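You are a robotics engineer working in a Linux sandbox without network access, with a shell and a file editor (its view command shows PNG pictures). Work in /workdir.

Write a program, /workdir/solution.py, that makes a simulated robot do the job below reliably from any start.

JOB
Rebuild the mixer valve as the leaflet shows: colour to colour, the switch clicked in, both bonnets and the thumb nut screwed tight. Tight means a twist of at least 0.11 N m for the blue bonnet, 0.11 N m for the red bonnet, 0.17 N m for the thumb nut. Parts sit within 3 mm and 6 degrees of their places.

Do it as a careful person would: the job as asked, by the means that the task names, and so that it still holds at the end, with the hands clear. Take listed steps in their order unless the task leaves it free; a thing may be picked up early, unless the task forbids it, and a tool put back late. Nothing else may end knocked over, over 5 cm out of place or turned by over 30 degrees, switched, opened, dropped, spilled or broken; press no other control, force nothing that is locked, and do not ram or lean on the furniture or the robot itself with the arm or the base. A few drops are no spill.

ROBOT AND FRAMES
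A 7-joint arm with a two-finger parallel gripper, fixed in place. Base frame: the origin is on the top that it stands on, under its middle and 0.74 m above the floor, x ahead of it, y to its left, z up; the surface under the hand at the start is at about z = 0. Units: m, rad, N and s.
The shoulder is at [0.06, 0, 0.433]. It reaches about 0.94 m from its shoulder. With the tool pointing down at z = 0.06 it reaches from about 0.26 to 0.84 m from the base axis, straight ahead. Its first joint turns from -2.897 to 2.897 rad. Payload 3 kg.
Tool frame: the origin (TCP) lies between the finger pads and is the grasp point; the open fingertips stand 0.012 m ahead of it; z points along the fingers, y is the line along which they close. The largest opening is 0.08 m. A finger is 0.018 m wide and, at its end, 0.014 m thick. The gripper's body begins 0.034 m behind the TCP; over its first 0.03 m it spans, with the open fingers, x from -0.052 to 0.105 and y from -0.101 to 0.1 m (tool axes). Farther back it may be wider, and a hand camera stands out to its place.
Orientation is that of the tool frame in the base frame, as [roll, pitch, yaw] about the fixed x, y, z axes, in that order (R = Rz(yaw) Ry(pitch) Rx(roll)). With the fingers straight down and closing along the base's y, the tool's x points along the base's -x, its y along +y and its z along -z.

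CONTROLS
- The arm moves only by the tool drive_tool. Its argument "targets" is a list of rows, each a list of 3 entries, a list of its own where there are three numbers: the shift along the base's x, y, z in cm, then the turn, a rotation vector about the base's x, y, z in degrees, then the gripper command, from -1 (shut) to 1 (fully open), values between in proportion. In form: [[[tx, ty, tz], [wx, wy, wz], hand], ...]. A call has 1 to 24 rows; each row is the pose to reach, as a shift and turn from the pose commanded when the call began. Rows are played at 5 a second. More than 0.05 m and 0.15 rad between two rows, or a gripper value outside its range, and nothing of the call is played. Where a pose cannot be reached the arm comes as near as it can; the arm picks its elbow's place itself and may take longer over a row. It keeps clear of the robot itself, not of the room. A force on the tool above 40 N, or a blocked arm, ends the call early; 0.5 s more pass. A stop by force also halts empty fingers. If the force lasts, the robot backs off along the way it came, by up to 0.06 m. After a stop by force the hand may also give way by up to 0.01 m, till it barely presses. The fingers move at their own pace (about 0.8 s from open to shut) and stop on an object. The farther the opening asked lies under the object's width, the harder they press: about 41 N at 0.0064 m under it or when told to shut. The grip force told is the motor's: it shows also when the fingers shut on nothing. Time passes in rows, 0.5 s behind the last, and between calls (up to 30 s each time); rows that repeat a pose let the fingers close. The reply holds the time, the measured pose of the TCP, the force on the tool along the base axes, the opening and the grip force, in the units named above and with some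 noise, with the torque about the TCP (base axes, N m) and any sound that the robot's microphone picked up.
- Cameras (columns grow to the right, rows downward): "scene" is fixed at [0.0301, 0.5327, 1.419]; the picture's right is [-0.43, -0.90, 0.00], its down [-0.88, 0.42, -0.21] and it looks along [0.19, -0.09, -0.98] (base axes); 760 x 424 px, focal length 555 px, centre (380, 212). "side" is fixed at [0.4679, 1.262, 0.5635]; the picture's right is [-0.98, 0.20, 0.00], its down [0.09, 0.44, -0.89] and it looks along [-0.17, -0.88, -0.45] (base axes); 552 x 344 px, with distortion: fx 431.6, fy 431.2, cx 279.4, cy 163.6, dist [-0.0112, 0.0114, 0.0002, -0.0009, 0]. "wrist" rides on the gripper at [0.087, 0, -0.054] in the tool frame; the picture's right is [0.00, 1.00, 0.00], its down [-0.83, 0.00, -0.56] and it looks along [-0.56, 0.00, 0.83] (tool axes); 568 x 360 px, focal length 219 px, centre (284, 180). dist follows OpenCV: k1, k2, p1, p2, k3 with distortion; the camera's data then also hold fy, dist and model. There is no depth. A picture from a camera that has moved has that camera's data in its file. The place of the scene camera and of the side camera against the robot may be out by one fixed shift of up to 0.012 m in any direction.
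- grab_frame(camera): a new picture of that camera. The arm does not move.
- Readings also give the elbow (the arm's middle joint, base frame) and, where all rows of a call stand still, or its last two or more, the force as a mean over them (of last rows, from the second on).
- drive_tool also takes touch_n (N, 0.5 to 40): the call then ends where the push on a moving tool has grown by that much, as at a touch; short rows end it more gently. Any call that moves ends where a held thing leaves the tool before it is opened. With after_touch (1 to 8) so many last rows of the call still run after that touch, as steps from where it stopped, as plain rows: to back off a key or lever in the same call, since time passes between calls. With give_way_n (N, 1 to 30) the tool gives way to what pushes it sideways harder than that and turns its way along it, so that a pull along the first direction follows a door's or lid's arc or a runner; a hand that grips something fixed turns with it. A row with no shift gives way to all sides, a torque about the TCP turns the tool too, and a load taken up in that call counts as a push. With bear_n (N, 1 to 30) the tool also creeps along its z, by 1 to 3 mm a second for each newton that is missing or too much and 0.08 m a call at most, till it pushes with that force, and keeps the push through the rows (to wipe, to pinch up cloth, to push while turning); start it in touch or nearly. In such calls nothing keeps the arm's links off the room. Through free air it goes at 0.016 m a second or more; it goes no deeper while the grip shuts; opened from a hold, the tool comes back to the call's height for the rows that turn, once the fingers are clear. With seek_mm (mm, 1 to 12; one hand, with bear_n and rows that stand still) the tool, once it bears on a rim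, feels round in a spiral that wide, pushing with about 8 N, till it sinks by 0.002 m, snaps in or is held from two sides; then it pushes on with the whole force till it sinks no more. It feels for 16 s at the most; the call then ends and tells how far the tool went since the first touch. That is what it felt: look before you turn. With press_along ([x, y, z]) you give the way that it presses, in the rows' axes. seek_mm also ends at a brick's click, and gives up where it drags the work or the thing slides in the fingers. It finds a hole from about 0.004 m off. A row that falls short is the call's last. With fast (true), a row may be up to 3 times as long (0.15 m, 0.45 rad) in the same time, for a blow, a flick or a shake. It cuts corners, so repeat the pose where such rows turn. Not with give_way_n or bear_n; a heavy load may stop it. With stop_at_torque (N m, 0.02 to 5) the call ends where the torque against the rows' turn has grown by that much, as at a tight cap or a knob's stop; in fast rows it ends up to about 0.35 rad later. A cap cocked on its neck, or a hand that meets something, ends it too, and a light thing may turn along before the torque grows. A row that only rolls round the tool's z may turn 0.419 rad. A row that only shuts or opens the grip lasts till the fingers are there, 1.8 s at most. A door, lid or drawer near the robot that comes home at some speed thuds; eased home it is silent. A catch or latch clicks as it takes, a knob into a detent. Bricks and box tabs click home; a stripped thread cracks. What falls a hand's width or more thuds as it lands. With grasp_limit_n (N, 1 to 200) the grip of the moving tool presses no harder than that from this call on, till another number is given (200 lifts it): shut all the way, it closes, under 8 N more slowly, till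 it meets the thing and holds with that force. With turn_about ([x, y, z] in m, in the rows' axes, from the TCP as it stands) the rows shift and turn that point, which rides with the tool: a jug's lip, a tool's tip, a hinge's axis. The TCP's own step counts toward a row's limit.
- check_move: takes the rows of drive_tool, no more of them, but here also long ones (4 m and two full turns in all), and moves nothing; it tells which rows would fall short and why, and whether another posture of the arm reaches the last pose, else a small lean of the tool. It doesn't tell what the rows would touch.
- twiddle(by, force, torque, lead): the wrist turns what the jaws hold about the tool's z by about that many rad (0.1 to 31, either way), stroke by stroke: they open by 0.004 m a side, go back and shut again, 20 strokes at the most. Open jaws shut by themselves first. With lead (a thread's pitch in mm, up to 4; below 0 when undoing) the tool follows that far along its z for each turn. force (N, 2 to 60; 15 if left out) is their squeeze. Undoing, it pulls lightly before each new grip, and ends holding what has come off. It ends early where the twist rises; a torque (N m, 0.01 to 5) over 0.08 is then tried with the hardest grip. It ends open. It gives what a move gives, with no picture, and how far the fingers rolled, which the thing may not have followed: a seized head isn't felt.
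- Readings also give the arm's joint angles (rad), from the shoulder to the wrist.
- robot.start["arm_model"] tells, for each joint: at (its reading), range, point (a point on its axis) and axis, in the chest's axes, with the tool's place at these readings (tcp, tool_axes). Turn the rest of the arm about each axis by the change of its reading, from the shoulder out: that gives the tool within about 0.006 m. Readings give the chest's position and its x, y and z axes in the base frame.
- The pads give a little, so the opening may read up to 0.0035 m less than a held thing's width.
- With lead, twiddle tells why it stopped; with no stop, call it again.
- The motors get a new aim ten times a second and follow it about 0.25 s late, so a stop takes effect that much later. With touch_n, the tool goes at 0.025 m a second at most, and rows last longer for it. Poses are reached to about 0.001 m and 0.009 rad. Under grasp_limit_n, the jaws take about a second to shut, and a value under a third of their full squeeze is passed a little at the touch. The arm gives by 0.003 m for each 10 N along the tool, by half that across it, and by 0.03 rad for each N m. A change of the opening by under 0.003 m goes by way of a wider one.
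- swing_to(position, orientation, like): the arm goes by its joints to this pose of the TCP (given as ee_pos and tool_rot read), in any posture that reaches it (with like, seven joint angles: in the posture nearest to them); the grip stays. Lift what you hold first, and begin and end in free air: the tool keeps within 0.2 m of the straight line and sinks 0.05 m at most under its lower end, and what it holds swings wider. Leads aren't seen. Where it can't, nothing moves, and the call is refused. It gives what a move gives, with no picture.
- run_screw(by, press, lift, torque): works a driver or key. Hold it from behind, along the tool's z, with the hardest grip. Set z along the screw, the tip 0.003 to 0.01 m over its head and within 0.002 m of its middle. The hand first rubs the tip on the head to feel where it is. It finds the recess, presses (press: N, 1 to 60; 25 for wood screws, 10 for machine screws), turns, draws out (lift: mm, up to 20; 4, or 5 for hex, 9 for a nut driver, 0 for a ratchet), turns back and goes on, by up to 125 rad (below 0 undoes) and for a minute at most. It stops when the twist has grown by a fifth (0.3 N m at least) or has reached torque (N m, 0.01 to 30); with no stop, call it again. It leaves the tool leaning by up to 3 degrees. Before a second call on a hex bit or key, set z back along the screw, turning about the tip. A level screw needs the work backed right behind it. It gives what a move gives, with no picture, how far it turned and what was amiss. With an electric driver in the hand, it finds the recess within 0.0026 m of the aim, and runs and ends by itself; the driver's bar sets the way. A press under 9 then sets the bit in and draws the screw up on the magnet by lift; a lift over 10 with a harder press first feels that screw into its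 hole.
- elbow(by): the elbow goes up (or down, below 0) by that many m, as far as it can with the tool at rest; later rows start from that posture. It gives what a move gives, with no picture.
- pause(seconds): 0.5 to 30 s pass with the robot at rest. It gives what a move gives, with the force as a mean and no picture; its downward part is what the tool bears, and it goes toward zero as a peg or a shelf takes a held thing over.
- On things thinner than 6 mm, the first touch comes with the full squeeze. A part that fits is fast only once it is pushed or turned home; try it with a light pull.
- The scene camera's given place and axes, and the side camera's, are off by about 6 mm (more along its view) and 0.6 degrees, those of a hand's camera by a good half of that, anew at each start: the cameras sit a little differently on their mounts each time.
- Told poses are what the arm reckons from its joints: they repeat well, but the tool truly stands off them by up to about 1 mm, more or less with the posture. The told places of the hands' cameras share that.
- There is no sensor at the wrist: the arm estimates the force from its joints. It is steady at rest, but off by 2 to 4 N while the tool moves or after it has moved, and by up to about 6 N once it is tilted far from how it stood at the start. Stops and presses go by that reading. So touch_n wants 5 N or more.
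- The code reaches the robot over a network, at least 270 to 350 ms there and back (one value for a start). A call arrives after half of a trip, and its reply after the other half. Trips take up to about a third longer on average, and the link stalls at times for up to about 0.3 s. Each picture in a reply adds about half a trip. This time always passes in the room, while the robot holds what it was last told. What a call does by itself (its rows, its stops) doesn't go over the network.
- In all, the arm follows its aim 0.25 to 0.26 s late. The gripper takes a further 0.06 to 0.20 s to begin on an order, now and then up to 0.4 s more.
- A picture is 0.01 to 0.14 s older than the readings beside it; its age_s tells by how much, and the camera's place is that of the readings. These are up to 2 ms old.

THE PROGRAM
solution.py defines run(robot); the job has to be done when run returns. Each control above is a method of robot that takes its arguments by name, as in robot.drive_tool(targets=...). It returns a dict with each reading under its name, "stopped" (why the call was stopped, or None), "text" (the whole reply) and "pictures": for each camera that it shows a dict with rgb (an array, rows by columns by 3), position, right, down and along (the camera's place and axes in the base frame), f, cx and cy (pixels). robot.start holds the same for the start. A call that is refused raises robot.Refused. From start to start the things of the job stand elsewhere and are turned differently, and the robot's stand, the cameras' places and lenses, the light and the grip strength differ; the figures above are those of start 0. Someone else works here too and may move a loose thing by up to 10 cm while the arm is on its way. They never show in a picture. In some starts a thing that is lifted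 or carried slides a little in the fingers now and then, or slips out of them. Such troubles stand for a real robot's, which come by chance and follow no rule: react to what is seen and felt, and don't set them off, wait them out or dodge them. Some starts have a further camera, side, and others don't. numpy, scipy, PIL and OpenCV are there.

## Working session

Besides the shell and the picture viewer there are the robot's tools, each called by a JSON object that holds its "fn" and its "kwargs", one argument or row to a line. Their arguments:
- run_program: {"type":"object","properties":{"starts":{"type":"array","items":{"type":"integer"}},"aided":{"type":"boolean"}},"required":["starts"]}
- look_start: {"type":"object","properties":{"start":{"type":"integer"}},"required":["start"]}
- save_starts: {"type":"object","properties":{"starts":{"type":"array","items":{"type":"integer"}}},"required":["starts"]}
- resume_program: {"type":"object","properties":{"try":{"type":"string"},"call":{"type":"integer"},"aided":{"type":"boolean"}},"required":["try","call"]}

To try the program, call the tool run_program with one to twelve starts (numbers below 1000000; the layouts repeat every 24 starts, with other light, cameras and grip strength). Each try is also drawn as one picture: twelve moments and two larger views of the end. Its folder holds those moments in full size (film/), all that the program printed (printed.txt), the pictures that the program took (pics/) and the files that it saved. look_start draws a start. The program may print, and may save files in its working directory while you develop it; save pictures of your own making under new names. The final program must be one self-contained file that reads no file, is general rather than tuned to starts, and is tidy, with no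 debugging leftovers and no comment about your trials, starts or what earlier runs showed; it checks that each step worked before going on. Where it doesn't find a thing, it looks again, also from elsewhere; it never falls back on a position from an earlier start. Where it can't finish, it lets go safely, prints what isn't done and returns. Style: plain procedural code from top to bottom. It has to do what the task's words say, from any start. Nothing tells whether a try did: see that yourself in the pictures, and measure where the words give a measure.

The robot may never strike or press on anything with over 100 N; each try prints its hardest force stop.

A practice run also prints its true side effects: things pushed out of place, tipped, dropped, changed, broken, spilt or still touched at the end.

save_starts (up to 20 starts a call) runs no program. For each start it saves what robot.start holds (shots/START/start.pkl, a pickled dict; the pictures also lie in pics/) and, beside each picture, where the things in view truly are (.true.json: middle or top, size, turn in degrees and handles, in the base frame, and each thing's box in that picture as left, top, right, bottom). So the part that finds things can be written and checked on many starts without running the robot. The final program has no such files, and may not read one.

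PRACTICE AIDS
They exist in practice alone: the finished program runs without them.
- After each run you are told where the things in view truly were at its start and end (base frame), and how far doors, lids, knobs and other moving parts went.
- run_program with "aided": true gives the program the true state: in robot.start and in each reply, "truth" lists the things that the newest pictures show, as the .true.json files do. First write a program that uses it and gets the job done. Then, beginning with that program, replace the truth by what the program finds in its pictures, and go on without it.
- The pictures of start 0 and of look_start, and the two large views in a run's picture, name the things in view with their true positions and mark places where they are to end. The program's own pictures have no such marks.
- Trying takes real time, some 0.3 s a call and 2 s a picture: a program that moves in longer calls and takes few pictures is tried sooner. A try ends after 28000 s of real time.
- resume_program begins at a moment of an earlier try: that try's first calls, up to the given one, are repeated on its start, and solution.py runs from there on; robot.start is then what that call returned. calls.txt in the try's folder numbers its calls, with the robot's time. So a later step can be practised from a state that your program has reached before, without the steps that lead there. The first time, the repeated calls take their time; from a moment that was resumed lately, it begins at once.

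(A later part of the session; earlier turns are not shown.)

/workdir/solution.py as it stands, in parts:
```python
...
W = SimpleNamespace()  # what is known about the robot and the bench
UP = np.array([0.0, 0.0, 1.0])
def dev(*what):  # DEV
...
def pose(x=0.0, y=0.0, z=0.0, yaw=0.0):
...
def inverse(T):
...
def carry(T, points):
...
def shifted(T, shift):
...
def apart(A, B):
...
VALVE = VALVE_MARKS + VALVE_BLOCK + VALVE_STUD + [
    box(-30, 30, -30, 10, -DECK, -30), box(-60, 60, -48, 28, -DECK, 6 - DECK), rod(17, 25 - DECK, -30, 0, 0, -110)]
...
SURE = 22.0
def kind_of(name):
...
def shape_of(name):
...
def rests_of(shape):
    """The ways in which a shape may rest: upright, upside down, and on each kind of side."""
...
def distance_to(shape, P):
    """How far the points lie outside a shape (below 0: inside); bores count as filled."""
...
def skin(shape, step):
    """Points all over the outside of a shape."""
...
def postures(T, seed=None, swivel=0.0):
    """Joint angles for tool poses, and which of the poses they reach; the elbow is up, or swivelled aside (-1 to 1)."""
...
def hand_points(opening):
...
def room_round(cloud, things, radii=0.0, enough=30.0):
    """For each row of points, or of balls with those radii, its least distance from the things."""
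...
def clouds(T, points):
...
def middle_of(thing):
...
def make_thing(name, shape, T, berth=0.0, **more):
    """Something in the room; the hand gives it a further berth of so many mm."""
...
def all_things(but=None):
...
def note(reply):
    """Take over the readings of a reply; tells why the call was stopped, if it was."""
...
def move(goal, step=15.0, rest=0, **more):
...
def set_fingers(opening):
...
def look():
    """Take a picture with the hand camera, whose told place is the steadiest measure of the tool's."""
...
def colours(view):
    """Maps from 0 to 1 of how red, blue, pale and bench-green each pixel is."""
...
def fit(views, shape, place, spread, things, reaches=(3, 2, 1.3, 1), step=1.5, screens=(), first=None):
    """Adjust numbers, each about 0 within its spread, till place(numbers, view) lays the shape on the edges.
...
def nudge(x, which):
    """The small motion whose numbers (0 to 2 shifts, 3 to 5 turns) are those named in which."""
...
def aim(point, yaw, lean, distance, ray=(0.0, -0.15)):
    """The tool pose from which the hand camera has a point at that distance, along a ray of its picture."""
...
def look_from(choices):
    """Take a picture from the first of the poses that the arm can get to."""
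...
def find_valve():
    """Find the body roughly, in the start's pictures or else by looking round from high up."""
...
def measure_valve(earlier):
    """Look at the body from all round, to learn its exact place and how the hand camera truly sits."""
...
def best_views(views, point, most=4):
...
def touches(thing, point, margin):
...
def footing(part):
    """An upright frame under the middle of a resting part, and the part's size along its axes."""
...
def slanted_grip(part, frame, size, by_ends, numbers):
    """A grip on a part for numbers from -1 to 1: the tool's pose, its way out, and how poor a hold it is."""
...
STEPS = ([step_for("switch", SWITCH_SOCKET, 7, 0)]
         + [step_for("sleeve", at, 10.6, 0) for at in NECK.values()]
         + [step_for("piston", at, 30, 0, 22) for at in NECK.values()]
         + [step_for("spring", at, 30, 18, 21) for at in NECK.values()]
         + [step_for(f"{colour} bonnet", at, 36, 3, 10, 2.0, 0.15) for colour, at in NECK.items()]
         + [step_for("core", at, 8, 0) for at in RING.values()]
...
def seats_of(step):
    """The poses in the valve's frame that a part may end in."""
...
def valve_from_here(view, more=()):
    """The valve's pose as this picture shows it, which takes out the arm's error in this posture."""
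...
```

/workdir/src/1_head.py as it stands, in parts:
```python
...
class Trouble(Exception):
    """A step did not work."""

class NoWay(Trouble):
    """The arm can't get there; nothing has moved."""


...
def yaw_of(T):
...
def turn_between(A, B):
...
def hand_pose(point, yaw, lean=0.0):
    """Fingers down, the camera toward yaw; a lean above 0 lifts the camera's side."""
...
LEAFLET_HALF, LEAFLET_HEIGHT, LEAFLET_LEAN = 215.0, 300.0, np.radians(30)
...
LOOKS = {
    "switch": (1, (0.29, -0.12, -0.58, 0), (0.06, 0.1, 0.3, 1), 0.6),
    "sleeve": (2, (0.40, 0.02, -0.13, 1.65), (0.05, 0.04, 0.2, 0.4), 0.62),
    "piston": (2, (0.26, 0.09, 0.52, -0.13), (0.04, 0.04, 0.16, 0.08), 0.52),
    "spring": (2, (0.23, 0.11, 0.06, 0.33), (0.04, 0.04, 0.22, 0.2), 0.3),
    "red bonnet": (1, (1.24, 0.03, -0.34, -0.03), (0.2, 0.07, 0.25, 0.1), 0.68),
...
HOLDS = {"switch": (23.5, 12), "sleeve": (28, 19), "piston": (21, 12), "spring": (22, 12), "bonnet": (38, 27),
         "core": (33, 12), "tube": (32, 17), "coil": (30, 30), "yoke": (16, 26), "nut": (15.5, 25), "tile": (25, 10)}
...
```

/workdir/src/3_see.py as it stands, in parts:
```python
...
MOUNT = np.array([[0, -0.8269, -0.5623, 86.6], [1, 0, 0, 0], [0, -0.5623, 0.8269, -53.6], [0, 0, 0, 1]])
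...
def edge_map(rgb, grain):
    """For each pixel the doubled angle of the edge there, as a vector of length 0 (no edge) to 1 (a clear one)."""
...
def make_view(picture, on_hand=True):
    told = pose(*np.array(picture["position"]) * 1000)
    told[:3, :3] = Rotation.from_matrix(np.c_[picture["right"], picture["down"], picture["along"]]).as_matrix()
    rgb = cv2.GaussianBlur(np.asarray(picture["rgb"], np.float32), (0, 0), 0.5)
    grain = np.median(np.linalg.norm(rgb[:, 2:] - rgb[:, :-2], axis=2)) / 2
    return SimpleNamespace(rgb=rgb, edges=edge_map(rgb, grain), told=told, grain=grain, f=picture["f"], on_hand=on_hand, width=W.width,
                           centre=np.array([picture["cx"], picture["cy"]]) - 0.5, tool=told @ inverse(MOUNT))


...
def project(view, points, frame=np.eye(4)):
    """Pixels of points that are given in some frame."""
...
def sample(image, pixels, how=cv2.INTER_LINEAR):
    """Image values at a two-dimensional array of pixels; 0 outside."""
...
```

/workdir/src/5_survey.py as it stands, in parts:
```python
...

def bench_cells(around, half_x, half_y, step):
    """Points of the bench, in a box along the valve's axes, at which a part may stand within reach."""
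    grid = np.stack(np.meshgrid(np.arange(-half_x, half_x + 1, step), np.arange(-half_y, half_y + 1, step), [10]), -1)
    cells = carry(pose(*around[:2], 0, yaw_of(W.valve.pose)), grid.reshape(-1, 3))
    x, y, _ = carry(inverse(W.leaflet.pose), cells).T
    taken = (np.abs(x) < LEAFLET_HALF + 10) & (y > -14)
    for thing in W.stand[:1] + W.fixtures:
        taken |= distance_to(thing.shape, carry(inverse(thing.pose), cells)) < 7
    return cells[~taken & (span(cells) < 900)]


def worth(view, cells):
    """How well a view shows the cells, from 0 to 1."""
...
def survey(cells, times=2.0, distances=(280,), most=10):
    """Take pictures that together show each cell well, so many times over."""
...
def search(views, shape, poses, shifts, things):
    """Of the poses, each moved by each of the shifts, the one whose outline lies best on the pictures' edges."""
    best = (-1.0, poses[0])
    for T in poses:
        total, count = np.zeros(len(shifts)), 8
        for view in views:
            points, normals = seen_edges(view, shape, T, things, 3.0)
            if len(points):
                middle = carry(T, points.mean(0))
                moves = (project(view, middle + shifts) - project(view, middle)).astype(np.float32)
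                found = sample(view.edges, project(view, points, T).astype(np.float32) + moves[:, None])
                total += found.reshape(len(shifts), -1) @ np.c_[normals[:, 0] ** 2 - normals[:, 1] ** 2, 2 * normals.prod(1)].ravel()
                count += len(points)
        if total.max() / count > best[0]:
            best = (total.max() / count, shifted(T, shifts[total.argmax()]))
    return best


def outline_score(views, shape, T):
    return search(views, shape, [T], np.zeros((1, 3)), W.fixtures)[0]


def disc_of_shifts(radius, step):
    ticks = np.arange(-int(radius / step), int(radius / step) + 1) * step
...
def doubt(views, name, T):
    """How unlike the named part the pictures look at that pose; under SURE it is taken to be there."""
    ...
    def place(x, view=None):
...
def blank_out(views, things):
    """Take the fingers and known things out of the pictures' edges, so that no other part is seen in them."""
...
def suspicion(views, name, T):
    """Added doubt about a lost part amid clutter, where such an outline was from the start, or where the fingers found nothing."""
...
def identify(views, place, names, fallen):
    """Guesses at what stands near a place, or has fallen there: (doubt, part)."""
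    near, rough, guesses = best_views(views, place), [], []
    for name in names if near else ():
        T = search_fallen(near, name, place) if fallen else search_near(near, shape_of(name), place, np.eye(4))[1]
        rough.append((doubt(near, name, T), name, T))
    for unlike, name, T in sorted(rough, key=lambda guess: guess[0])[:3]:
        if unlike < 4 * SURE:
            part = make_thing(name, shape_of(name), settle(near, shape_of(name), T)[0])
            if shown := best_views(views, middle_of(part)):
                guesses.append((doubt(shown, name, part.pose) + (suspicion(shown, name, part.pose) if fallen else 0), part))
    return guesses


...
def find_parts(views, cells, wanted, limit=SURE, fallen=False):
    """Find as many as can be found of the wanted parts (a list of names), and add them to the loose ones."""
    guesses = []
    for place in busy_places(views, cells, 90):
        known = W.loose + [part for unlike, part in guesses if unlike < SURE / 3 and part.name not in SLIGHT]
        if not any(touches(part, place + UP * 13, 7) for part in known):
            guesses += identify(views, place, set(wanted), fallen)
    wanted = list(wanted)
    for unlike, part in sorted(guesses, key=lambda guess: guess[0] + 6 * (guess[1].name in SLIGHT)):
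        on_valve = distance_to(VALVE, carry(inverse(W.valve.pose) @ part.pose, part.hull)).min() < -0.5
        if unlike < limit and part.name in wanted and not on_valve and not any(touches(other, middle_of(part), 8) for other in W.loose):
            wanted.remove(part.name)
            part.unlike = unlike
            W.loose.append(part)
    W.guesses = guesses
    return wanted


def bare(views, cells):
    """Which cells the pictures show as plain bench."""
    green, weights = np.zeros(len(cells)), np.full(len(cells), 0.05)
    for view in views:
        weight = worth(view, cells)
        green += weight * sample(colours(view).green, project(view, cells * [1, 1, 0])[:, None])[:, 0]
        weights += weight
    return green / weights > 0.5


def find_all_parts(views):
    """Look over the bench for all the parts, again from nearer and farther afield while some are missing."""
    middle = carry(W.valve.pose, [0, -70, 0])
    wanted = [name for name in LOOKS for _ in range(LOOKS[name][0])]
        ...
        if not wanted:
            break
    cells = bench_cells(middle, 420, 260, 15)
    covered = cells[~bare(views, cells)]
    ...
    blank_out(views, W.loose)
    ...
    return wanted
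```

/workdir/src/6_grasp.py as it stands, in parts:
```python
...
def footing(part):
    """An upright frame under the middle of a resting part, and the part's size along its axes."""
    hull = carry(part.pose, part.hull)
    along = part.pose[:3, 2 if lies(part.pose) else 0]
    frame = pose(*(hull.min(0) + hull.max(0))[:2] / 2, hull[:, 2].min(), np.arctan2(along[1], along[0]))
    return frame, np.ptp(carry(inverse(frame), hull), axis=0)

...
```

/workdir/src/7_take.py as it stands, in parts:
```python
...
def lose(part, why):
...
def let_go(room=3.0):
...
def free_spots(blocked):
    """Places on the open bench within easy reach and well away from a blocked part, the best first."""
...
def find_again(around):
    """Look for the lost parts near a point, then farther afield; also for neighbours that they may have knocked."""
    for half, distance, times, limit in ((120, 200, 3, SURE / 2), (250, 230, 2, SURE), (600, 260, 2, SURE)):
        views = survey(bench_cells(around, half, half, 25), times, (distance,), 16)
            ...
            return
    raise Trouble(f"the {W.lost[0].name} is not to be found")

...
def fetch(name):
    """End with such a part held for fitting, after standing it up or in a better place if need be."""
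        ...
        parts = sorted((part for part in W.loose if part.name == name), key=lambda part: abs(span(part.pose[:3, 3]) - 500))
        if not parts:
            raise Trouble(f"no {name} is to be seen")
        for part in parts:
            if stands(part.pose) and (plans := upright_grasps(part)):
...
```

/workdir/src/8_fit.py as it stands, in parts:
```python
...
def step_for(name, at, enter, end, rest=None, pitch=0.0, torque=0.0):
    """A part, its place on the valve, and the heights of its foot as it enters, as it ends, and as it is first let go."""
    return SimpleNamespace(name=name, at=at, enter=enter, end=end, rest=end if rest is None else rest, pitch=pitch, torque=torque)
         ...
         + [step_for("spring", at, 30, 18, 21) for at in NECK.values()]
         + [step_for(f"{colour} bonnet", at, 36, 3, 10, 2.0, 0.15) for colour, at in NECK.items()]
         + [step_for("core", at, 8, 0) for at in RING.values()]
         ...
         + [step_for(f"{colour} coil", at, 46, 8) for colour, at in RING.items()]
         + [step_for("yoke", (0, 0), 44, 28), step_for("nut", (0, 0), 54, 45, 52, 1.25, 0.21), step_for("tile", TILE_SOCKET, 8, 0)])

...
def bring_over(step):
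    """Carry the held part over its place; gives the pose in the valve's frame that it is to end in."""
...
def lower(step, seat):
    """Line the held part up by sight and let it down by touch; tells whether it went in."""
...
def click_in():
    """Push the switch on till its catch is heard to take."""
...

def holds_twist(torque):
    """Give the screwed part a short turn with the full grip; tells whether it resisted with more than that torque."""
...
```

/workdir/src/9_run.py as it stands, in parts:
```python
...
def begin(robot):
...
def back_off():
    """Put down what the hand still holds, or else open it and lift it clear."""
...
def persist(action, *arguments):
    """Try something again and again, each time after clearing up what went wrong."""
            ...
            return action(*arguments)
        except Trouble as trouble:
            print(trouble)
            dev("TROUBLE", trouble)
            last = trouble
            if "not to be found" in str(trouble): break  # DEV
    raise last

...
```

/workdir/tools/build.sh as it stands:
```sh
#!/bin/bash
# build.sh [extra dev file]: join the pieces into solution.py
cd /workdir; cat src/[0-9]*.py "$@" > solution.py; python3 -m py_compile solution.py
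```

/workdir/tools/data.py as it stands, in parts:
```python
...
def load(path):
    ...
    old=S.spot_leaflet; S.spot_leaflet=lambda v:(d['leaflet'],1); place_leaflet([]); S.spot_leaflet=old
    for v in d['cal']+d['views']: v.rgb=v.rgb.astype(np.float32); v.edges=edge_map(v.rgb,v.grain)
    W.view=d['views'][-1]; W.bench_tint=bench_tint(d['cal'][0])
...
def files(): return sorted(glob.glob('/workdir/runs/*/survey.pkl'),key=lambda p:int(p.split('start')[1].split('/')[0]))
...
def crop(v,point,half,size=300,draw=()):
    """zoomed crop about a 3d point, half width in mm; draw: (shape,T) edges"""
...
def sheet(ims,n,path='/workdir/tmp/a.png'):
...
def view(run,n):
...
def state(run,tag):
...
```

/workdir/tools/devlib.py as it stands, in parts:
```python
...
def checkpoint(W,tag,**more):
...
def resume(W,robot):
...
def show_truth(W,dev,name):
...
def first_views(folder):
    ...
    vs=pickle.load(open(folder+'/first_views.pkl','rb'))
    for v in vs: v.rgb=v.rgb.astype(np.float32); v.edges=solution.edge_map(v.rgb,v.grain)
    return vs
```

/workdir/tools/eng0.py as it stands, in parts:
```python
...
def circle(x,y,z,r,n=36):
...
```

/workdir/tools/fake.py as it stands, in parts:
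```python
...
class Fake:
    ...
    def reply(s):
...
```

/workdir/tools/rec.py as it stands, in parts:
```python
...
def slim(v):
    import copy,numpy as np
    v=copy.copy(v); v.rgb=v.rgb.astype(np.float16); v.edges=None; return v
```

```bash
cd /workdir; python3 - <<'E'
p='src/5_survey.py'; s=open(p).read()
s=s.replace('''        total, count = np.zeros(len(shifts)), 8
''','''        total, count = np.zeros(len(shifts)), np.full(len(shifts), 8.0)
''')
s=s.replace('''                total += found.reshape(len(shifts), -1) @ np.c_[normals[:, 0] ** 2 - normals[:, 1] ** 2, 2 * normals.prod(1)].ravel()
                count += len(points)
        if total.max() / count > best[0]:
            best = (total.max() / count, shifted(T, shifts[total.argmax()]))
''','''                total += found.reshape(len(shifts), -1) @ np.c_[normals[:, 0] ** 2 - normals[:, 1] ** 2, 2 * normals.prod(1)].ravel()
                count += len(points)
        if total.max() / count.max() > best[0]:
            best = (total.max() / count.max(), shifted(T, shifts[total.argmax()]))
''')
s=s.replace('''        total, count = np.zeros(len(shifts)), np.full(len(shifts), 8.0)
''','''        total, count = np.zeros(len(shifts)), 8
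''').replace("total.max() / count.max()","total.max() / count")
s=s.replace('''def outline_score(views, shape, T):
    return search(views, shape, [T], np.zeros((1, 3)), W.fixtures)[0]
''','''def outline_score(views, shape, T):
    """How well a shape's outline lies on the pictures' edges; stretches in front of known things count for less."""
    shares = [sample(view.unknown, project(view, skin(shape, 4), T)[None]).mean() for view in views]
    return search(views, shape, [T], np.zeros((1, 3)), W.fixtures)[0] / (0.35 + 0.65 * np.mean(shares or 1))
''')
open(p,'w').write(s)
p='src/3_see.py'; s=open(p).read()
s=s.replace('''    return SimpleNamespace(rgb=rgb, edges=edge_map(rgb, grain), told=told, grain=grain, f=picture["f"], on_hand=on_hand, width=W.width,
                           centre=np.array([picture["cx"], picture["cy"]]) - 0.5, tool=told @ inverse(MOUNT))''','''    return SimpleNamespace(rgb=rgb, edges=edge_map(rgb, grain), unknown=np.ones_like(rgb[..., 0]), grain=grain, on_hand=on_hand,
                           told=told, tool=told @ inverse(MOUNT), width=W.width,
                           f=picture["f"], centre=np.array([picture["cx"], picture["cy"]]) - 0.5)''')
open(p,'w').write(s)
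p='tools/data.py'; s=open(p).read()
s=s.replace("v.edges=edge_map(v.rgb,v.grain)","v.edges=edge_map(v.rgb,v.grain); v.unknown=np.ones_like(v.rgb[...,0])")
open(p,'w').write(s)
p='tools/devlib.py'; s=open(p).read()
s=s.replace("v.edges=solution.edge_map(v.rgb,v.grain)","v.edges=solution.edge_map(v.rgb,v.grain); v.unknown=np.ones_like(v.rgb[...,0])")
open(p,'w').write(s)
p='tools/rec.py'; s=open(p).read()
s=s.replace("v.edges=None;","v.edges=None; v.unknown=None;")
open(p,'w').write(s)
E
tools/build.sh
cat > tmp/t27.py <<'E'
import sys; sys.path.insert(0,'/workdir/tools')
from data import *
import solution,cProfile,pstats
solution.dev=lambda *a:None
state('023_start10','s'); W.held=None
p=make_thing('tube',shape_of('tube'),pose(532,46,0,0)@rests_of(shape_of('tube'))[2])
inv=inverse(W.valve.pose); print(carry(inv,middle_of(p)),(inv@p.pose)[:3,2],'shoulder',carry(inv,W.shoulder),[(q.name,carry(inv,q.pose[:3,3]).round()[:2]) for q in W.loose if apart(q.pose,p.pose)<170])
frame,size=footing(p); pts=hand_points(27)
rng=np.random.default_rng(0); rows=rng.uniform(-1,1,(3000,9)); t=time.time()
G=[slanted_grip(p,frame,size,False,r) for r in rows]; print(time.time()-t)
T=np.array([g[0] for g in G])
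for label,things in (('valve',[W.valve]),('all',all_things())):
    room=np.minimum(room_round(clouds(T,pts),things),clouds(T,pts)[...,2].min(1)+4); k=np.argsort(-room)[:4]
    print(label,room[k],rows[k].round(1))
Q,ok=postures(T[np.argsort(-room)[:20]],swivel=0); print(ok)
E
python3 tmp/t27.py; python3 tmp/t26.py tmp/b.png 023_start10 023_start12
```

```text
[-32.98 -72.8  -80.58] [-1.  0.  0.] shoulder [440.57 -28.95 344.02] [('blue bonnet', array([ -96., -132.])), ('blue coil', array([-91., -13.])), ('core', array([ 97., -66.])), ('red bonnet', array([91., 12.]))]
0.20689082145690918
valve [ 0.42  0.05 -0.08 -0.16] [[ 0.6  0.9  1.   0.7  0.3 -0.5 -0.7  0.5  0.8]
 [ 0.4  0.8  1.   0.5  0.1  0.6  0.8  0.1 -0.8]
 [ 0.6  0.6  1.   0.5  0.5  0.8 -0.2 -0.5  0.6]
 [ 0.7  0.5  0.9  0.4  0.9  0.3 -0.4  0.6  0.4]]
all [-0.08 -0.16 -0.45 -0.69] [[ 0.6  0.6  1.   0.5  0.5  0.8 -0.2 -0.5  0.6]
 [ 0.7  0.5  0.9  0.4  0.9  0.3 -0.4  0.6  0.4]
 [ 0.8  0.5  0.8  0.2  0.2 -0.6 -0.   0.4 -0.7]
 [ 0.6  0.6  0.8  0.4  0.1 -0.8  0.2  0.6 -0. ]]
[ True  True  True  True  True  True  True  True  True  True  True  True  True  True  True  True  True  True  True  True]
start10 140 tube 5 true [] false [(64.6, [716.0, -37.0, 8.0], 0.17)] 3s
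start10 154 tube 7 true [(33.8, [534.0, 47.0, 7.0], 0.26)] false [(86.0, [733.0, -43.0, 8.0], 0.15)] 2s
start12 81 core 5 true [(6.2, [615.0, 86.0, 6.0], 0.41)] false [(78.6, [544.0, 106.0, 6.0], 0.07)] 3s
start12 199 spring 6 true [] false [(39.2, [542.0, 263.0, 6.0], 0.21)] 3s
start12 223 spring 6 true [] false [(42.6, [659.0, 262.0, 5.0], 0.18)] 3s
start12 242 spring 6 true [] false [(48.2, [682.0, 263.0, 6.0], 0.17)] 3s
```

```bash
cd /workdir; python3 - <<'E'
p='src/5_survey.py'; s=open(p).read()
old=s[s.index('    cells = bench_cells(middle, 420, 260, 15)'):s.index('    return wanted\n\n\n# ---') if '    return wanted\n\n\n# ---' in s else s.rindex('    return wanted')]
s=s.replace(old,'''    W.first_views, W.bench = views, open_bench(views, bench_cells(middle, 480, 350, 15))
    blank_out(views, W.loose)
''')
old=s[s.index('def bare('):s.index('def find_all_parts')]
s=s.replace(old,'''def open_bench(views, cells):
    """Those of the cells that the pictures show as plain bench, well away from its edges."""
    green, weights = np.zeros(len(cells)), np.full(len(cells), 0.05)
    for view in views:
        weight = worth(view, cells)
        green += weight * sample(colours(view).green, project(view, cells * [1, 1, 0])[:, None])[:, 0]
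        weights += weight
    covered = cells[green / weights < 0.5]
    beyond = covered[(cdist(covered, covered) < 40).sum(1) > 14]
    return cells[(cdist(cells, covered).min(1, initial=99) > 25) & (cdist(cells, beyond).min(1, initial=99) > 90)] * [1, 1, 0]


''')
open(p,'w').write(s)
p='src/7_take.py'; s=open(p).read()
s=s.replace("((120, 200, 3, SURE / 2), (250, 230, 2, SURE), (600, 260, 2, SURE))","((120, 200, 3, SURE / 2), (250, 230, 2, SURE), (600, 260, 2, SURE), (220, 180, 3, 1.7 * SURE))")
open(p,'w').write(s)
E
tail -22 src/5_survey.py; tools/build.sh
cat > tmp/t28.py <<'E'
import sys; sys.path.insert(0,'/workdir/tools')
from data import *
import solution
ims=[]
for run in ['023_start%d'%k for k in (7,8,9,10,11,12)]+['024_start13','024_start15','024_start16']:
    state(run,'s'); n0=pickle.load(open('runs/%s/ck_s.pkl'%run,'rb'))['n']
    ids=sorted(int(f.split('/')[-1][:-4]) for f in glob.glob('runs/%s/views/*.pkl'%run))
    vs=[view(run,i) for i in ids if i<=n0]; middle=carry(W.valve.pose,[0,-70,0])
    W.bench=open_bench(vs,bench_cells(middle,480,350,15))
    g=np.stack(np.meshgrid(np.arange(-500,500,2.5),np.arange(250,-450,-2.5),[-90]),-1).reshape(-1,3); P=carry(W.valve.pose,g)
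    tot=np.zeros((len(P),3)); w=np.full(len(P),1e-3)
    for v in vs[7:]:
        k=worth(v,P+UP); tot+=k[:,None]*sample(v.rgb,project(v,P)[:,None])[:,0]; w+=k
    im=np.ascontiguousarray((255*(tot/w[:,None]/255)**0.7).reshape(280,400,3)[...,::-1].astype(np.uint8))
    W.tool=pose(*W.loose[0].pose[:3,3]); good=free_spots(None)
    for pts,col in ((W.bench,(255,255,255)),(good,(0,255,255)),(good[:120:4],(0,0,255))):
        for q in carry(inverse(W.valve.pose),pts): cv2.circle(im,(int((q[0]+500)/2.5),int((250-q[1])/2.5)),1,col,-1)
    ims.append(im)
sheet(ims,3)
E
python3 tmp/t28.py
```

```text
        green += weight * sample(colours(view).green, project(view, cells * [1, 1, 0])[:, None])[:, 0]
        weights += weight
    covered = cells[green / weights < 0.5]
    beyond = covered[(cdist(covered, covered) < 40).sum(1) > 14]
    return cells[(cdist(cells, covered).min(1, initial=99) > 25) & (cdist(cells, beyond).min(1, initial=99) > 90)] * [1, 1, 0]


def find_all_parts(views):
    """Look over the bench for all the parts, again from nearer and farther afield while some are missing."""
    middle = carry(W.valve.pose, [0, -70, 0])
    wanted = [name for name in LOOKS for _ in range(LOOKS[name][0])]
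    for half_x, half_y, distance, limit in ((420, 260, 280, SURE / 2), (450, 290, 215, SURE), (560, 380, 250, SURE)):
        views = views + survey(bench_cells(middle, half_x, half_y, 30), distances=(distance,), most=14)
        wanted = find_parts(views, bench_cells(middle, half_x, half_y, 4), wanted, limit)
        dev("survey", len(views), wanted, max((round(p.unlike, 1), p.name) for p in W.loose))
        if not wanted:
            break
    W.first_views, W.bench = views, open_bench(views, bench_cells(middle, 480, 350, 15))
    blank_out(views, W.loose)
    return wanted
```

View /workdir/tmp/a.png

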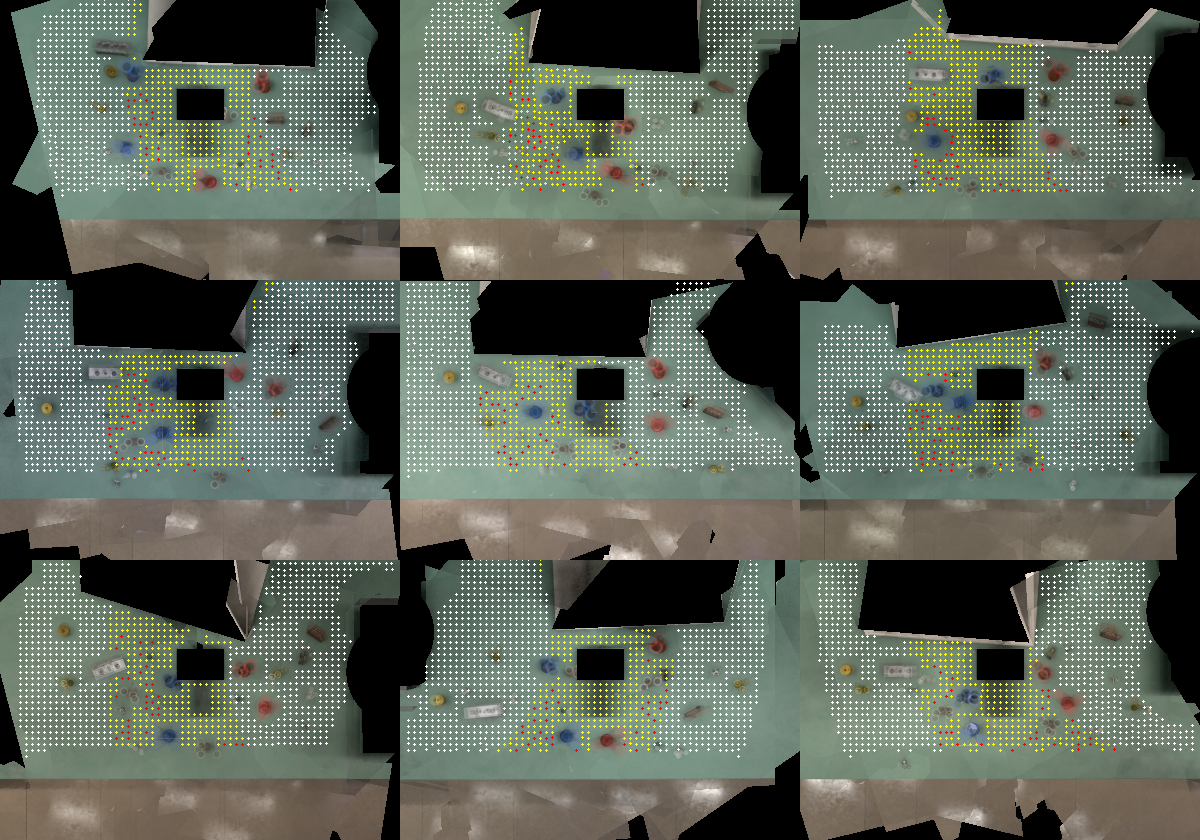

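```bash
cd /workdir; cat > tmp/t29.py <<'E'
import sys,re; sys.path.insert(0,'/workdir/tools')
from data import *
import solution,collections
solution.dev=lambda *a:None
R=collections.defaultdict(list); ims=[]
for run in ['024_start%d'%k for k in (13,14,15,16)]:
    ns=[int(l[1:].split()[0]) for l in open('runs/%s/dev.txt'%run) if '  seat ' in l]
    for k,n in enumerate(ns[:17]):
        state(run,str(k+1)); fitted=list(W.fitted); v=view(run,n); W.held=None
        if k==0 and run[-1]=='3': print(W.joint_range[6])
        for label,j in (('there',k),('empty',k+1),('empty',k+2)):
            if j>17: continue
            step=STEPS[j]; W.fitted=fitted[:k] if j==k else fitted
            if j==k+2 and STEPS[k+1].at==step.at: continue
            shape=shape_of(step.name); seat=inverse(W.valve.pose)@fitted[k].pose if j==k else seats_of(step)[0]
            T=valve_from_here(v,[make_thing('p',shape,W.valve.pose@seat)])@seat
            x,match=fit([v],shape,lambda x,view=None:T@nudge(x,range(6)),[0.5,0.5,2,3,3,1],all_things(),(3,2,1.3,1),0.7)
            R[kind_of(step.name),label].append((match,x[2],np.hypot(*x[3:5])))
            if run[-1]=='4' and j==k: ims.append(crop(v,carry(T,[0,0,15]),30,200))
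for k,L in sorted(R.items()): L=np.array(L); print(k,np.sort(L[:,0]))
sheet(ims,6)
E
python3 tmp/t29.py
```

```text
[-3.59  2.02]
('bonnet', 'empty') [0.28 0.28 0.32 0.33 0.34 0.34 0.35 0.35 0.35 0.35 0.37 0.39 0.39 0.4  0.41 0.43]
('bonnet', 'there') [0.54 0.54 0.6  0.63 0.63 0.65 0.65 0.66]
('coil', 'empty') [0.26 0.27 0.28 0.29 0.3  0.31 0.34 0.35 0.36 0.37 0.37 0.37 0.38 0.41 0.43 0.46]
('coil', 'there') [0.65 0.68 0.69 0.7  0.72 0.73 0.78 0.8 ]
('core', 'empty') [0.23 0.24 0.26 0.3  0.31 0.34 0.37 0.37 0.38 0.38 0.42 0.47 0.48 0.49 0.49 0.56]
('core', 'there') [0.62 0.65 0.67 0.69 0.76 0.78 0.82 0.85]
('nut', 'empty') [0.37 0.38 0.38 0.41]
('nut', 'there') [0.72 0.73 0.74]
('piston', 'empty') [0.   0.   0.   0.   0.   0.   0.   0.   0.   0.   0.   0.   0.   0.15 0.21 0.22]
('piston', 'there') [0.66 0.71 0.78 0.91 0.93 0.96 0.97 0.98]
('sleeve', 'empty') [0.   0.28 0.3  0.33 0.33 0.33 0.38 0.43 0.47 0.55 0.63 0.64]
('sleeve', 'there') [0.69 0.73 0.73 0.74 0.75 0.75 0.75 0.8 ]
('spring', 'empty') [0.33 0.34 0.36 0.37 0.38 0.4  0.4  0.42 0.42 0.43 0.44 0.45 0.46 0.47 0.48 0.59]
('spring', 'there') [0.65 0.65 0.66 0.67 0.7  0.73 0.74 0.78]
('switch', 'there') [0.57 0.63 0.66 0.7 ]
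('tile', 'empty') [0.18 0.21 0.24 0.29 0.44 0.45 0.47]
('tube', 'empty') [0.16 0.22 0.25 0.28 0.28 0.3  0.32 0.33 0.34 0.35 0.35 0.35 0.36 0.38 0.38 0.57]
('tube', 'there') [0.56 0.61 0.62 0.64 0.65 0.7  0.7  0.73]
('yoke', 'empty') [0.22 0.23 0.24 0.24 0.27 0.31 0.31 0.31]
('yoke', 'there') [0.71 0.71 0.73 0.74]
```

View /workdir/tmp/a.png

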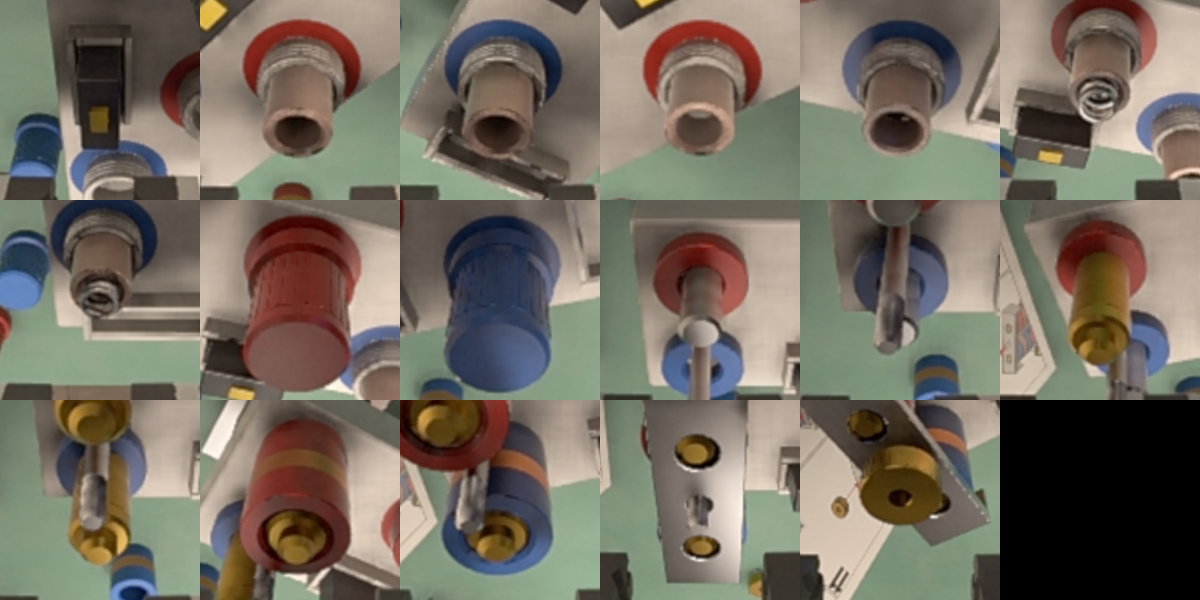

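```bash
cd /workdir; python3 - <<'E'
p='src/8_fit.py'; s=open(p).read()
s=s.replace('36, 3, 10, 2.0, 0.15)','36, 3, 10, 2.0, 0.11)').replace('1.25, 0.21)','1.25, 0.17)')
s=s.replace('''    """A part, its place on the valve, and the heights of its foot as it enters, as it ends, and as it is first let go."""''','''    """A part, its place on the valve, the heights of its foot as it enters, as it ends and as it is first let go,
    and its thread's pitch and the twist that makes it tight."""''')
s=s[:s.index('def holds_twist(')]+'''def twist_rises(torque):
    """Turn the screwed part on with the full grip; tells whether the twist rose by that torque."""
    start, opening = W.aim, W.opening
    set_fingers(0)
    grip = W.reply["grip_force"]  # DEV
    stopped = move(start @ pose(yaw=0.6), stop_at_torque=torque)
    dev("  twist %.2f" % torque, "torque" in str(stopped), "at %.2f" % np.linalg.norm(turn_between(start, W.tool)), "grip", grip)
    set_fingers(opening)
    move(start)
    return "torque" in str(stopped)


def screw_tight(step, axis):
    """Turn what stands between the fingers down its thread; tells whether it has been felt twice to be tight."""
    top, turned, whole = W.tool[2, 3], 0.0, (step.rest - step.end) / step.pitch * 2 * np.pi
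    for turn in [2.5] + [10] * 7:
        stopped = note(W.robot.twiddle(by=turn, force=15, torque=step.torque + 0.04, lead=step.pitch))
        turned += abs(W.reply["fingers rolled"])
        set_fingers(HOLDS[kind_of(step.name)][1] + 14)
        look()
        dev("  twiddle", str(stopped)[:12], W.tool[:2, 3] - axis, "down %.2f" % (top - W.tool[2, 3]), "turned %.1f" % turned, "q7 %.2f" % W.joints[6])
        height = top - min(turned, 0.9 * whole) * step.pitch / 2 / np.pi
        move(hand_pose((*axis, height), yaw_of(W.tool) + np.clip(W.joints[6] + 0.5, -2.5, 2.5)))  # leaves the wrist room both ways
        if stopped or turned > whole:
            if ("torque" in str(stopped)) + sum(twist_rises(step.torque + more) for more in (0.14, 0.08, 0.04)) > 1:
                return True
    return False


def shows_seated(view, step, seat):
    """Whether a picture shows the step's part upright and right down in its place."""
    shape = shape_of(step.name)
    T = valve_from_here(view, [make_thing("part", shape, W.valve.pose @ seat)]) @ seat
    x, match = fit([view], shape, lambda x, _: T @ nudge(x, range(6)), [0.5, 0.5, 2, 3, 3, 1], all_things(), (3, 2, 1.3, 1), 0.7)
    dev("  seat", step.name, x.round(2), "match %.2f" % match)
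    return match > 0.45 and x[2] < 4 and np.hypot(*x[3:5]) < 15


def is_seated(step, seat):
    """Look at a part that was let go: from where the hand is, then from straight above and from the side."""
    if shows_seated(look(), step, seat):
        return True
    move(shifted(W.tool, UP * 30), 15)
    top, yaw = carry(W.valve.pose @ seat, [0, 0, 20]), yaw_of(W.tool)
    return any(shows_seated(look_from([aim(top, yaw + turn + more, 0, 175, ray) for more in (0, 0.8, -0.8, 1.6, -1.6)]), step, seat)
               for turn, ray in ((0, (0, -0.66)), (1.5, (0, -0.1))))


def fit_part(step):
    fetch(step.name)
    part, seat = W.held, bring_over(step)
    if not any(lower(step, seat) for _ in range(2)):
        raise Trouble(f"the {step.name} does not go in")
    if step.name == "switch":
        click_in()
    if step.torque:
        axis, W.held = carry(W.tool @ W.grip, [0, 0, 0])[:2], None
        if not screw_tight(step, axis):
            raise DeadEnd(f"the {step.name} does not screw tight")
    else:
        let_go()
    part.pose = W.valve.pose @ seat
    move(shifted(W.tool, UP * 35), 12)
    if not is_seated(step, seat):
        lose(part, "did not stay in its place")
    W.fitted.append(part)
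    move(shifted(W.tool, UP * 30), 15)


'''
open(p,'w').write(s)

p='src/1_head.py'; s=open(p).read()
s=s.replace('''class NoWay(Trouble):''','''class DeadEnd(Exception):
    """Trying again would not help."""


class NoWay(Trouble):''')
open(p,'w').write(s)

p='src/7_take.py'; s=open(p).read()
s=s.replace('''raise Trouble(f"the {W.lost[0].name} is not to be found")''','''raise DeadEnd(f"the {W.lost[0].name} is not to be found")''')
s=s.replace('''        if not parts:
            raise Trouble(f"no {name} is to be seen")
''','''        if not parts:
            raise DeadEnd(f"no {name} is to be seen")
''')
open(p,'w').write(s)

p='src/5_survey.py'; s=open(p).read()
s=s[:s.index('def find_all_parts(')]+'''def find_all_parts(views):
    """Look over the bench for all the parts, again from nearer and farther afield while some are missing."""
    middle, W.loose, W.first_views = carry(W.valve.pose, [0, -70, 0]), [], list(views)
    wanted = [name for name in LOOKS for _ in range(LOOKS[name][0])]
    for half_x, half_y, distance, limit, afresh in ((420, 260, 280, SURE / 2, False), (450, 290, 215, SURE, False),
                                                    (560, 380, 250, SURE, True), (440, 260, 190, 1.7 * SURE, True)):
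        if wanted:
            fresh = survey(bench_cells(middle, half_x, half_y, 30), distances=(distance,), most=22 if afresh else 14)
            W.first_views += fresh
            wanted = find_parts(fresh if afresh else W.first_views, bench_cells(middle, half_x, half_y, 4), wanted, limit)
            dev("survey", len(W.first_views), wanted, max((round(p.unlike, 1), p.name) for p in W.loose))
    if wanted:
        raise DeadEnd(f"not to be seen: {', '.join(wanted)}")
    W.bench = open_bench(W.first_views, bench_cells(middle, 480, 350, 15))
    blank_out(W.first_views, W.loose)


'''
open(p,'w').write(s)

p='src/9_run.py'; s=open(p).read()
s=s.replace('''            if "not to be found" in str(trouble): break  # DEV
''','')
s=s.replace('''        except Trouble as trouble:
            print(trouble)
            dev("TROUBLE", trouble)
            last = trouble
    raise last''','''        except (Trouble, W.robot.Refused) as trouble:
            print("Trouble:", trouble)
            dev("TROUBLE", trouble)
    raise DeadEnd("one step went wrong again and again")''')
s=s.rstrip('\n')+'''


def leave():
    """Let go of whatever is held where it can't fall, and lift the hand clear."""
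    try:
        back_off()
    except (Trouble, W.robot.Refused):
        if W.held is not None:
            move(shifted(W.tool, -UP * W.tool[2, 3]), 4, touch_n=10)
            let_go()
        move(shifted(W.tool, UP * 80), 12, touch_n=15)


'''
open(p,'w').write(s)
E
cat > dev/final.py <<'E'
def run(robot):
    begin(robot)
    try:
        persist(find_all_parts, persist(lambda: measure_valve(find_valve())))
        persist(clear_round_valve)
        for step in STEPS:
            persist(fit_part, step)
    except DeadEnd as reason:
        print("Stopped:", reason)
    leave()
    undone = [step.name for step in STEPS[len(W.fitted):]] + ["the switch's click"] * (not W.clicked)
    print("Not done: " + ", ".join(undone) if undone else "The valve is rebuilt.")
E
cat > dev/b1.py <<'E'
def run(robot):
    import sys,traceback; sys.path.insert(0,'/workdir/tools')
    from devlib import Rec,checkpoint,resume,truth_of,show_truth
    robot=Rec(robot); more=resume(W,robot)
    try:
        if more is None:
            begin(robot); persist(find_all_parts, persist(lambda: measure_valve(find_valve()))); checkpoint(W,'s',step=-1); more={'step':-1}
        if more['step']<0: persist(clear_round_valve)
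        for k in range(max(more['step'],0),18):
            checkpoint(W,str(k),step=k); dev('== STEP',k,STEPS[k].name)
            persist(fit_part,STEPS[k]); show_truth(W,dev,STEPS[k].name)
        leave(); dev('END',W.clicked); print('done',W.clicked)
    except DeadEnd as e:
        dev('DEAD END',e); print('dead end',e); checkpoint(W,'x',step=-2); leave()
    except Exception:
        dev(traceback.format_exc()); print(traceback.format_exc()[-300:]); checkpoint(W,'x',step=-2)
E
tools/build.sh dev/b1.py; python3 -m pyflakes solution.py 2>/dev/null | head; cat src/9_run.py | sed -n 10,40p
cat > tmp/t30.py <<'E'
import sys; sys.path.insert(0,'/workdir/tools')
from data import *
import solution
solution.dev=lambda *a:None
fs=files()[int(sys.argv[1])::2]; fs=fs[::3]
for f in fs:
    d=load(f); views=d['cal']+d['views']; middle=carry(W.valve.pose,[0,-70,0]); wanted=[n for n in LOOKS for _ in range(LOOKS[n][0])]
    t=time.time(); miss=find_parts(views,bench_cells(middle,420,260,4),wanted,SURE/2)
    wrong=[(n,c) for n,c,y in d['true'] if n in LOOKS and not any(p.name==n and np.linalg.norm(p.pose[:2,3]-c[:2])<4 for p in W.loose)]
    others=[(round(float(u),1),p.name) for u,p in sorted(W.guesses,key=lambda g:g[0]) if not any(q.name==p.name and apart(q.pose,p.pose)<8 for q in W.loose)][:1]
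    print(f.split('/')[-2],miss,wrong,max((round(float(p.unlike),1),p.name) for p in W.loose),'next',others,'%.0fs'%(time.time()-t),flush=True)
E
(python3 tmp/t30.py 0 > tmp/o1.txt 2>&1 & python3 tmp/t30.py 1 > tmp/o2.txt 2>&1; wait); cat tmp/o1.txt tmp/o2.txt
```

```text
def back_off():
    """Put down what the hand still holds, or else open it and lift it clear."""
    if W.held is not None:
        return put_down()
    for _ in range(2):
        set_fingers(max(W.opening, 12))
    move(shifted(W.tool, unit(2 * UP - W.tool[:3, 2]) * 50), 12, touch_n=15)


def persist(action, *arguments):
    """Try something again and again, each time after clearing up what went wrong."""
    for attempt in range(6):
        try:
            if attempt:
                back_off()
            if W.lost:
                find_again(W.lost[0].pose[:3, 3])
            return action(*arguments)
        except (Trouble, W.robot.Refused) as trouble:
            print("Trouble:", trouble)
            dev("TROUBLE", trouble)
    raise DeadEnd("one step went wrong again and again")


def clear_round_valve():
    """Move those parts away from the valve that would be out of reach once it is built up."""
    finished = [make_thing(step.name, shape_of(step.name), W.valve.pose @ seats_of(step)[0]) for step in STEPS]
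    for part in [part for part in W.loose if touches(W.valve, part.pose[:3, 3] + UP * DECK, 115)]:
        loose, W.loose, W.fitted = W.loose, [], finished
008_start24 [] [] (10.8, 'core') next [(12.7, 'spring')] 33s
008_start30 [] [] (5.0, 'red bonnet') next [(9.1, 'spring')] 31s
009_start36 [] [] (5.8, 'spring') next [(11.2, 'spring')] 31s
009_start42 [] [] (5.2, 'spring') next [(7.9, 'spring')] 31s
008_start25 [] [] (2.6, 'nut') next [(8.6, 'spring')] 33s
008_start31 [] [] (3.4, 'sleeve') next [(8.8, 'spring')] 28s
009_start37 [] [] (2.5, 'nut') next [(8.6, 'spring')] 29s
009_start43 [] [] (7.1, 'core') next [(14.3, 'spring')] 30s
```

```bash
cd /workdir; cat > tmp/t30.py <<'E'
import sys; sys.path.insert(0,'/workdir/tools')
from data import *
import solution
solution.dev=lambda *a:None
fs=files()[int(sys.argv[1])::2]; ims=[]
for f in fs:
    d=load(f); views=d['cal']+d['views']; middle=carry(W.valve.pose,[0,-70,0]); wanted=[n for n in LOOKS for _ in range(LOOKS[n][0])]
    t=time.time(); miss=find_parts(views,bench_cells(middle,420,260,4),wanted,SURE/2)
    wrong=[(n,c) for n,c,y in d['true'] if n in LOOKS and not any(p.name==n and np.linalg.norm(p.pose[:2,3]-c[:2])<4 for p in W.loose)]
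    G=sorted(W.guesses,key=lambda g:g[0])
    free=[(u,p) for u,p in G if not any(touches(q,middle_of(p),8) for q in W.loose) and distance_to(VALVE, carry(inverse(W.valve.pose) @ p.pose, p.hull)).min() > -0.5][:1]
    swap=[(round(float(u-q.unlike),1),q.name,p.name) for u,p in G for q in W.loose if q.name!=p.name and apart(q.pose,p.pose)<5]
    print(f.split('/')[-2][4:],miss,wrong,[round(float(p.unlike),1) for p in W.loose if p.name=='spring'],max((round(float(p.unlike),1),p.name) for p in W.loose),'free',[(round(float(u),1),p.name) for u,p in free],'swap',min(swap),flush=True)
    for u,p in free:
        if u<SURE: ims+=[crop(v,middle_of(p),40,150,[(p.shape,p.pose)]) for v in (best_views(views,middle_of(p))*2)[:2]]
if ims: sheet(ims,8,'tmp/%s.png'%'ab'[int(sys.argv[1])])
E
(python3 tmp/t30.py 0 > tmp/o1.txt 2>&1 & python3 tmp/t30.py 1 > tmp/o2.txt 2>&1; wait); cat tmp/o1.txt tmp/o2.txt
```

```text
start24 [] [] [1.6, 3.0] (10.8, 'core') free [(17.5, 'yoke')] swap (12.0, 'piston', 'spring')
start26 [] [] [2.9, 3.9] (6.1, 'red coil') free [(36.9, 'spring')] swap (7.8, 'piston', 'spring')
start28 ['core'] [('core', array([158.,  68.,  15.]))] [0.8, 2.5] (3.2, 'red coil') free [(24.3, 'core')] swap (4.7, 'spring', 'core')
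start30 [] [] [0.2, 4.3] (5.0, 'red bonnet') free [(22.4, 'spring')] swap (6.4, 'piston', 'spring')
start32 [] [] [5.5, 6.9] (6.9, 'spring') free [(11.6, 'yoke')] swap (7.8, 'piston', 'spring')
start34 [] [] [0.9, 3.6] (4.1, 'red bonnet') free [(12.0, 'yoke')] swap (7.1, 'piston', 'spring')
start36 [] [] [1.6, 5.8] (5.8, 'spring') free [(28.9, 'tile')] swap (10.7, 'piston', 'spring')
start38 [] [] [1.2, 2.2] (4.8, 'core') free [(32.4, 'yoke')] swap (8.3, 'piston', 'spring')
start40 [] [] [2.6, 5.4] (6.5, 'core') free [(17.1, 'yoke')] swap (11.5, 'piston', 'spring')
start42 [] [] [1.2, 5.2] (5.2, 'spring') free [(38.1, 'yoke')] swap (7.4, 'piston', 'spring')
start44 [] [] [0.5, 2.2] (5.4, 'tube') free [(27.0, 'yoke')] swap (10.4, 'piston', 'core')
start46 [] [] [1.1, 3.1] (7.2, 'blue coil') free [(31.3, 'spring')] swap (8.9, 'piston', 'spring')
start25 [] [] [1.1, 2.2] (2.6, 'nut') free [(37.6, 'yoke')] swap (6.8, 'piston', 'spring')
start27 [] [] [0.4, 0.6] (8.2, 'yoke') free [(29.8, 'tile')] swap (6.2, 'piston', 'spring')
start29 ['red coil'] [('red coil', array([ 284., -315.,   16.]))] [3.2, 3.6] (8.9, 'blue coil') free [(14.3, 'red coil')] swap (5.8, 'piston', 'spring')
start31 [] [] [1.2, 3.1] (3.4, 'sleeve') free [(34.3, 'yoke')] swap (7.7, 'piston', 'spring')
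start33 [] [] [0.3, 4.1] (4.1, 'spring') free [(38.3, 'switch')] swap (6.3, 'piston', 'spring')
start35 [] [] [0.6, 4.0] (9.8, 'blue coil') free [(25.4, 'tile')] swap (9.6, 'piston', 'spring')
start37 [] [] [0.5, 1.4] (2.5, 'nut') free [(25.5, 'spring')] swap (7.4, 'piston', 'spring')
start39 [] [] [0.2, 3.6] (3.7, 'blue bonnet') free [(8.5, 'switch')] swap (8.7, 'piston', 'spring')
start41 [] [] [0.9, 3.1] (3.8, 'tile') free [(26.0, 'yoke')] swap (8.7, 'piston', 'spring')
start43 [] [] [4.4, 5.1] (7.1, 'core') free [(29.1, 'switch')] swap (12.8, 'piston', 'spring')
start45 [] [] [0.3, 0.8] (3.9, 'switch') free [(42.1, 'core')] swap (8.4, 'piston', 'spring')
start47 [] [] [0.1, 1.1] (6.0, 'tile') free [(48.0, 'switch')] swap (9.3, 'piston', 'spring')
```

```bash
cd /workdir; python3 -c "
import cv2,numpy as np
cv2.imwrite('tmp/c.png',np.vstack([cv2.imread('tmp/a.png'),cv2.imread('tmp/b.png')]))"
```

```text
(no output)
```

View /workdir/tmp/c.png

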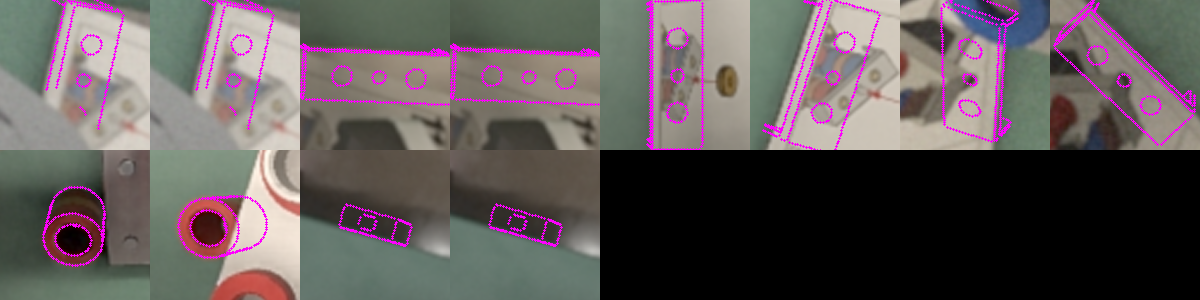

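```bash
cd /workdir; python3 - <<'E'
p='src/5_survey.py'; s=open(p).read()
s=s.replace('''def bench_cells(''','''def behind_leaflet(points, margin):
    x, y, _ = carry(inverse(W.leaflet.pose), points).T
    return (np.abs(x) < LEAFLET_HALF + margin) & (y > -margin)


def bench_cells(''')
s=s.replace('''    x, y, _ = carry(inverse(W.leaflet.pose), cells).T
    taken = (np.abs(x) < LEAFLET_HALF + 10) & (y > -14)
''','''    taken = behind_leaflet(cells, 13)
''')
s=s.replace('''                guesses.append((doubt(shown, name, part.pose) + (suspicion(shown, name, part.pose) if fallen else 0), part))
''','''                unlike = doubt(shown, name, part.pose) + 5 * (len(shown) == 1)
                guesses.append((unlike + (suspicion(shown, name, part.pose) if fallen else 0), part))
''')
s=s.replace('''        on_valve = distance_to(VALVE, carry(inverse(W.valve.pose) @ part.pose, part.hull)).min() < -0.5
        if unlike < limit and part.name in wanted and not on_valve and not any(touches(other, middle_of(part), 8) for other in W.loose):
''','''        hull = carry(part.pose, part.hull)
        misplaced = distance_to(VALVE, carry(inverse(W.valve.pose), hull)).min() < -0.5 or behind_leaflet(hull, -6).any()
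        if unlike < limit and part.name in wanted and not misplaced and not any(touches(other, middle_of(part), 8) for other in W.loose):
''')
open(p,'w').write(s)
E
tools/build.sh dev/b1.py; ls tmp/resume.txt
```

```text
ls: cannot access 'tmp/resume.txt': No such file or directory
```

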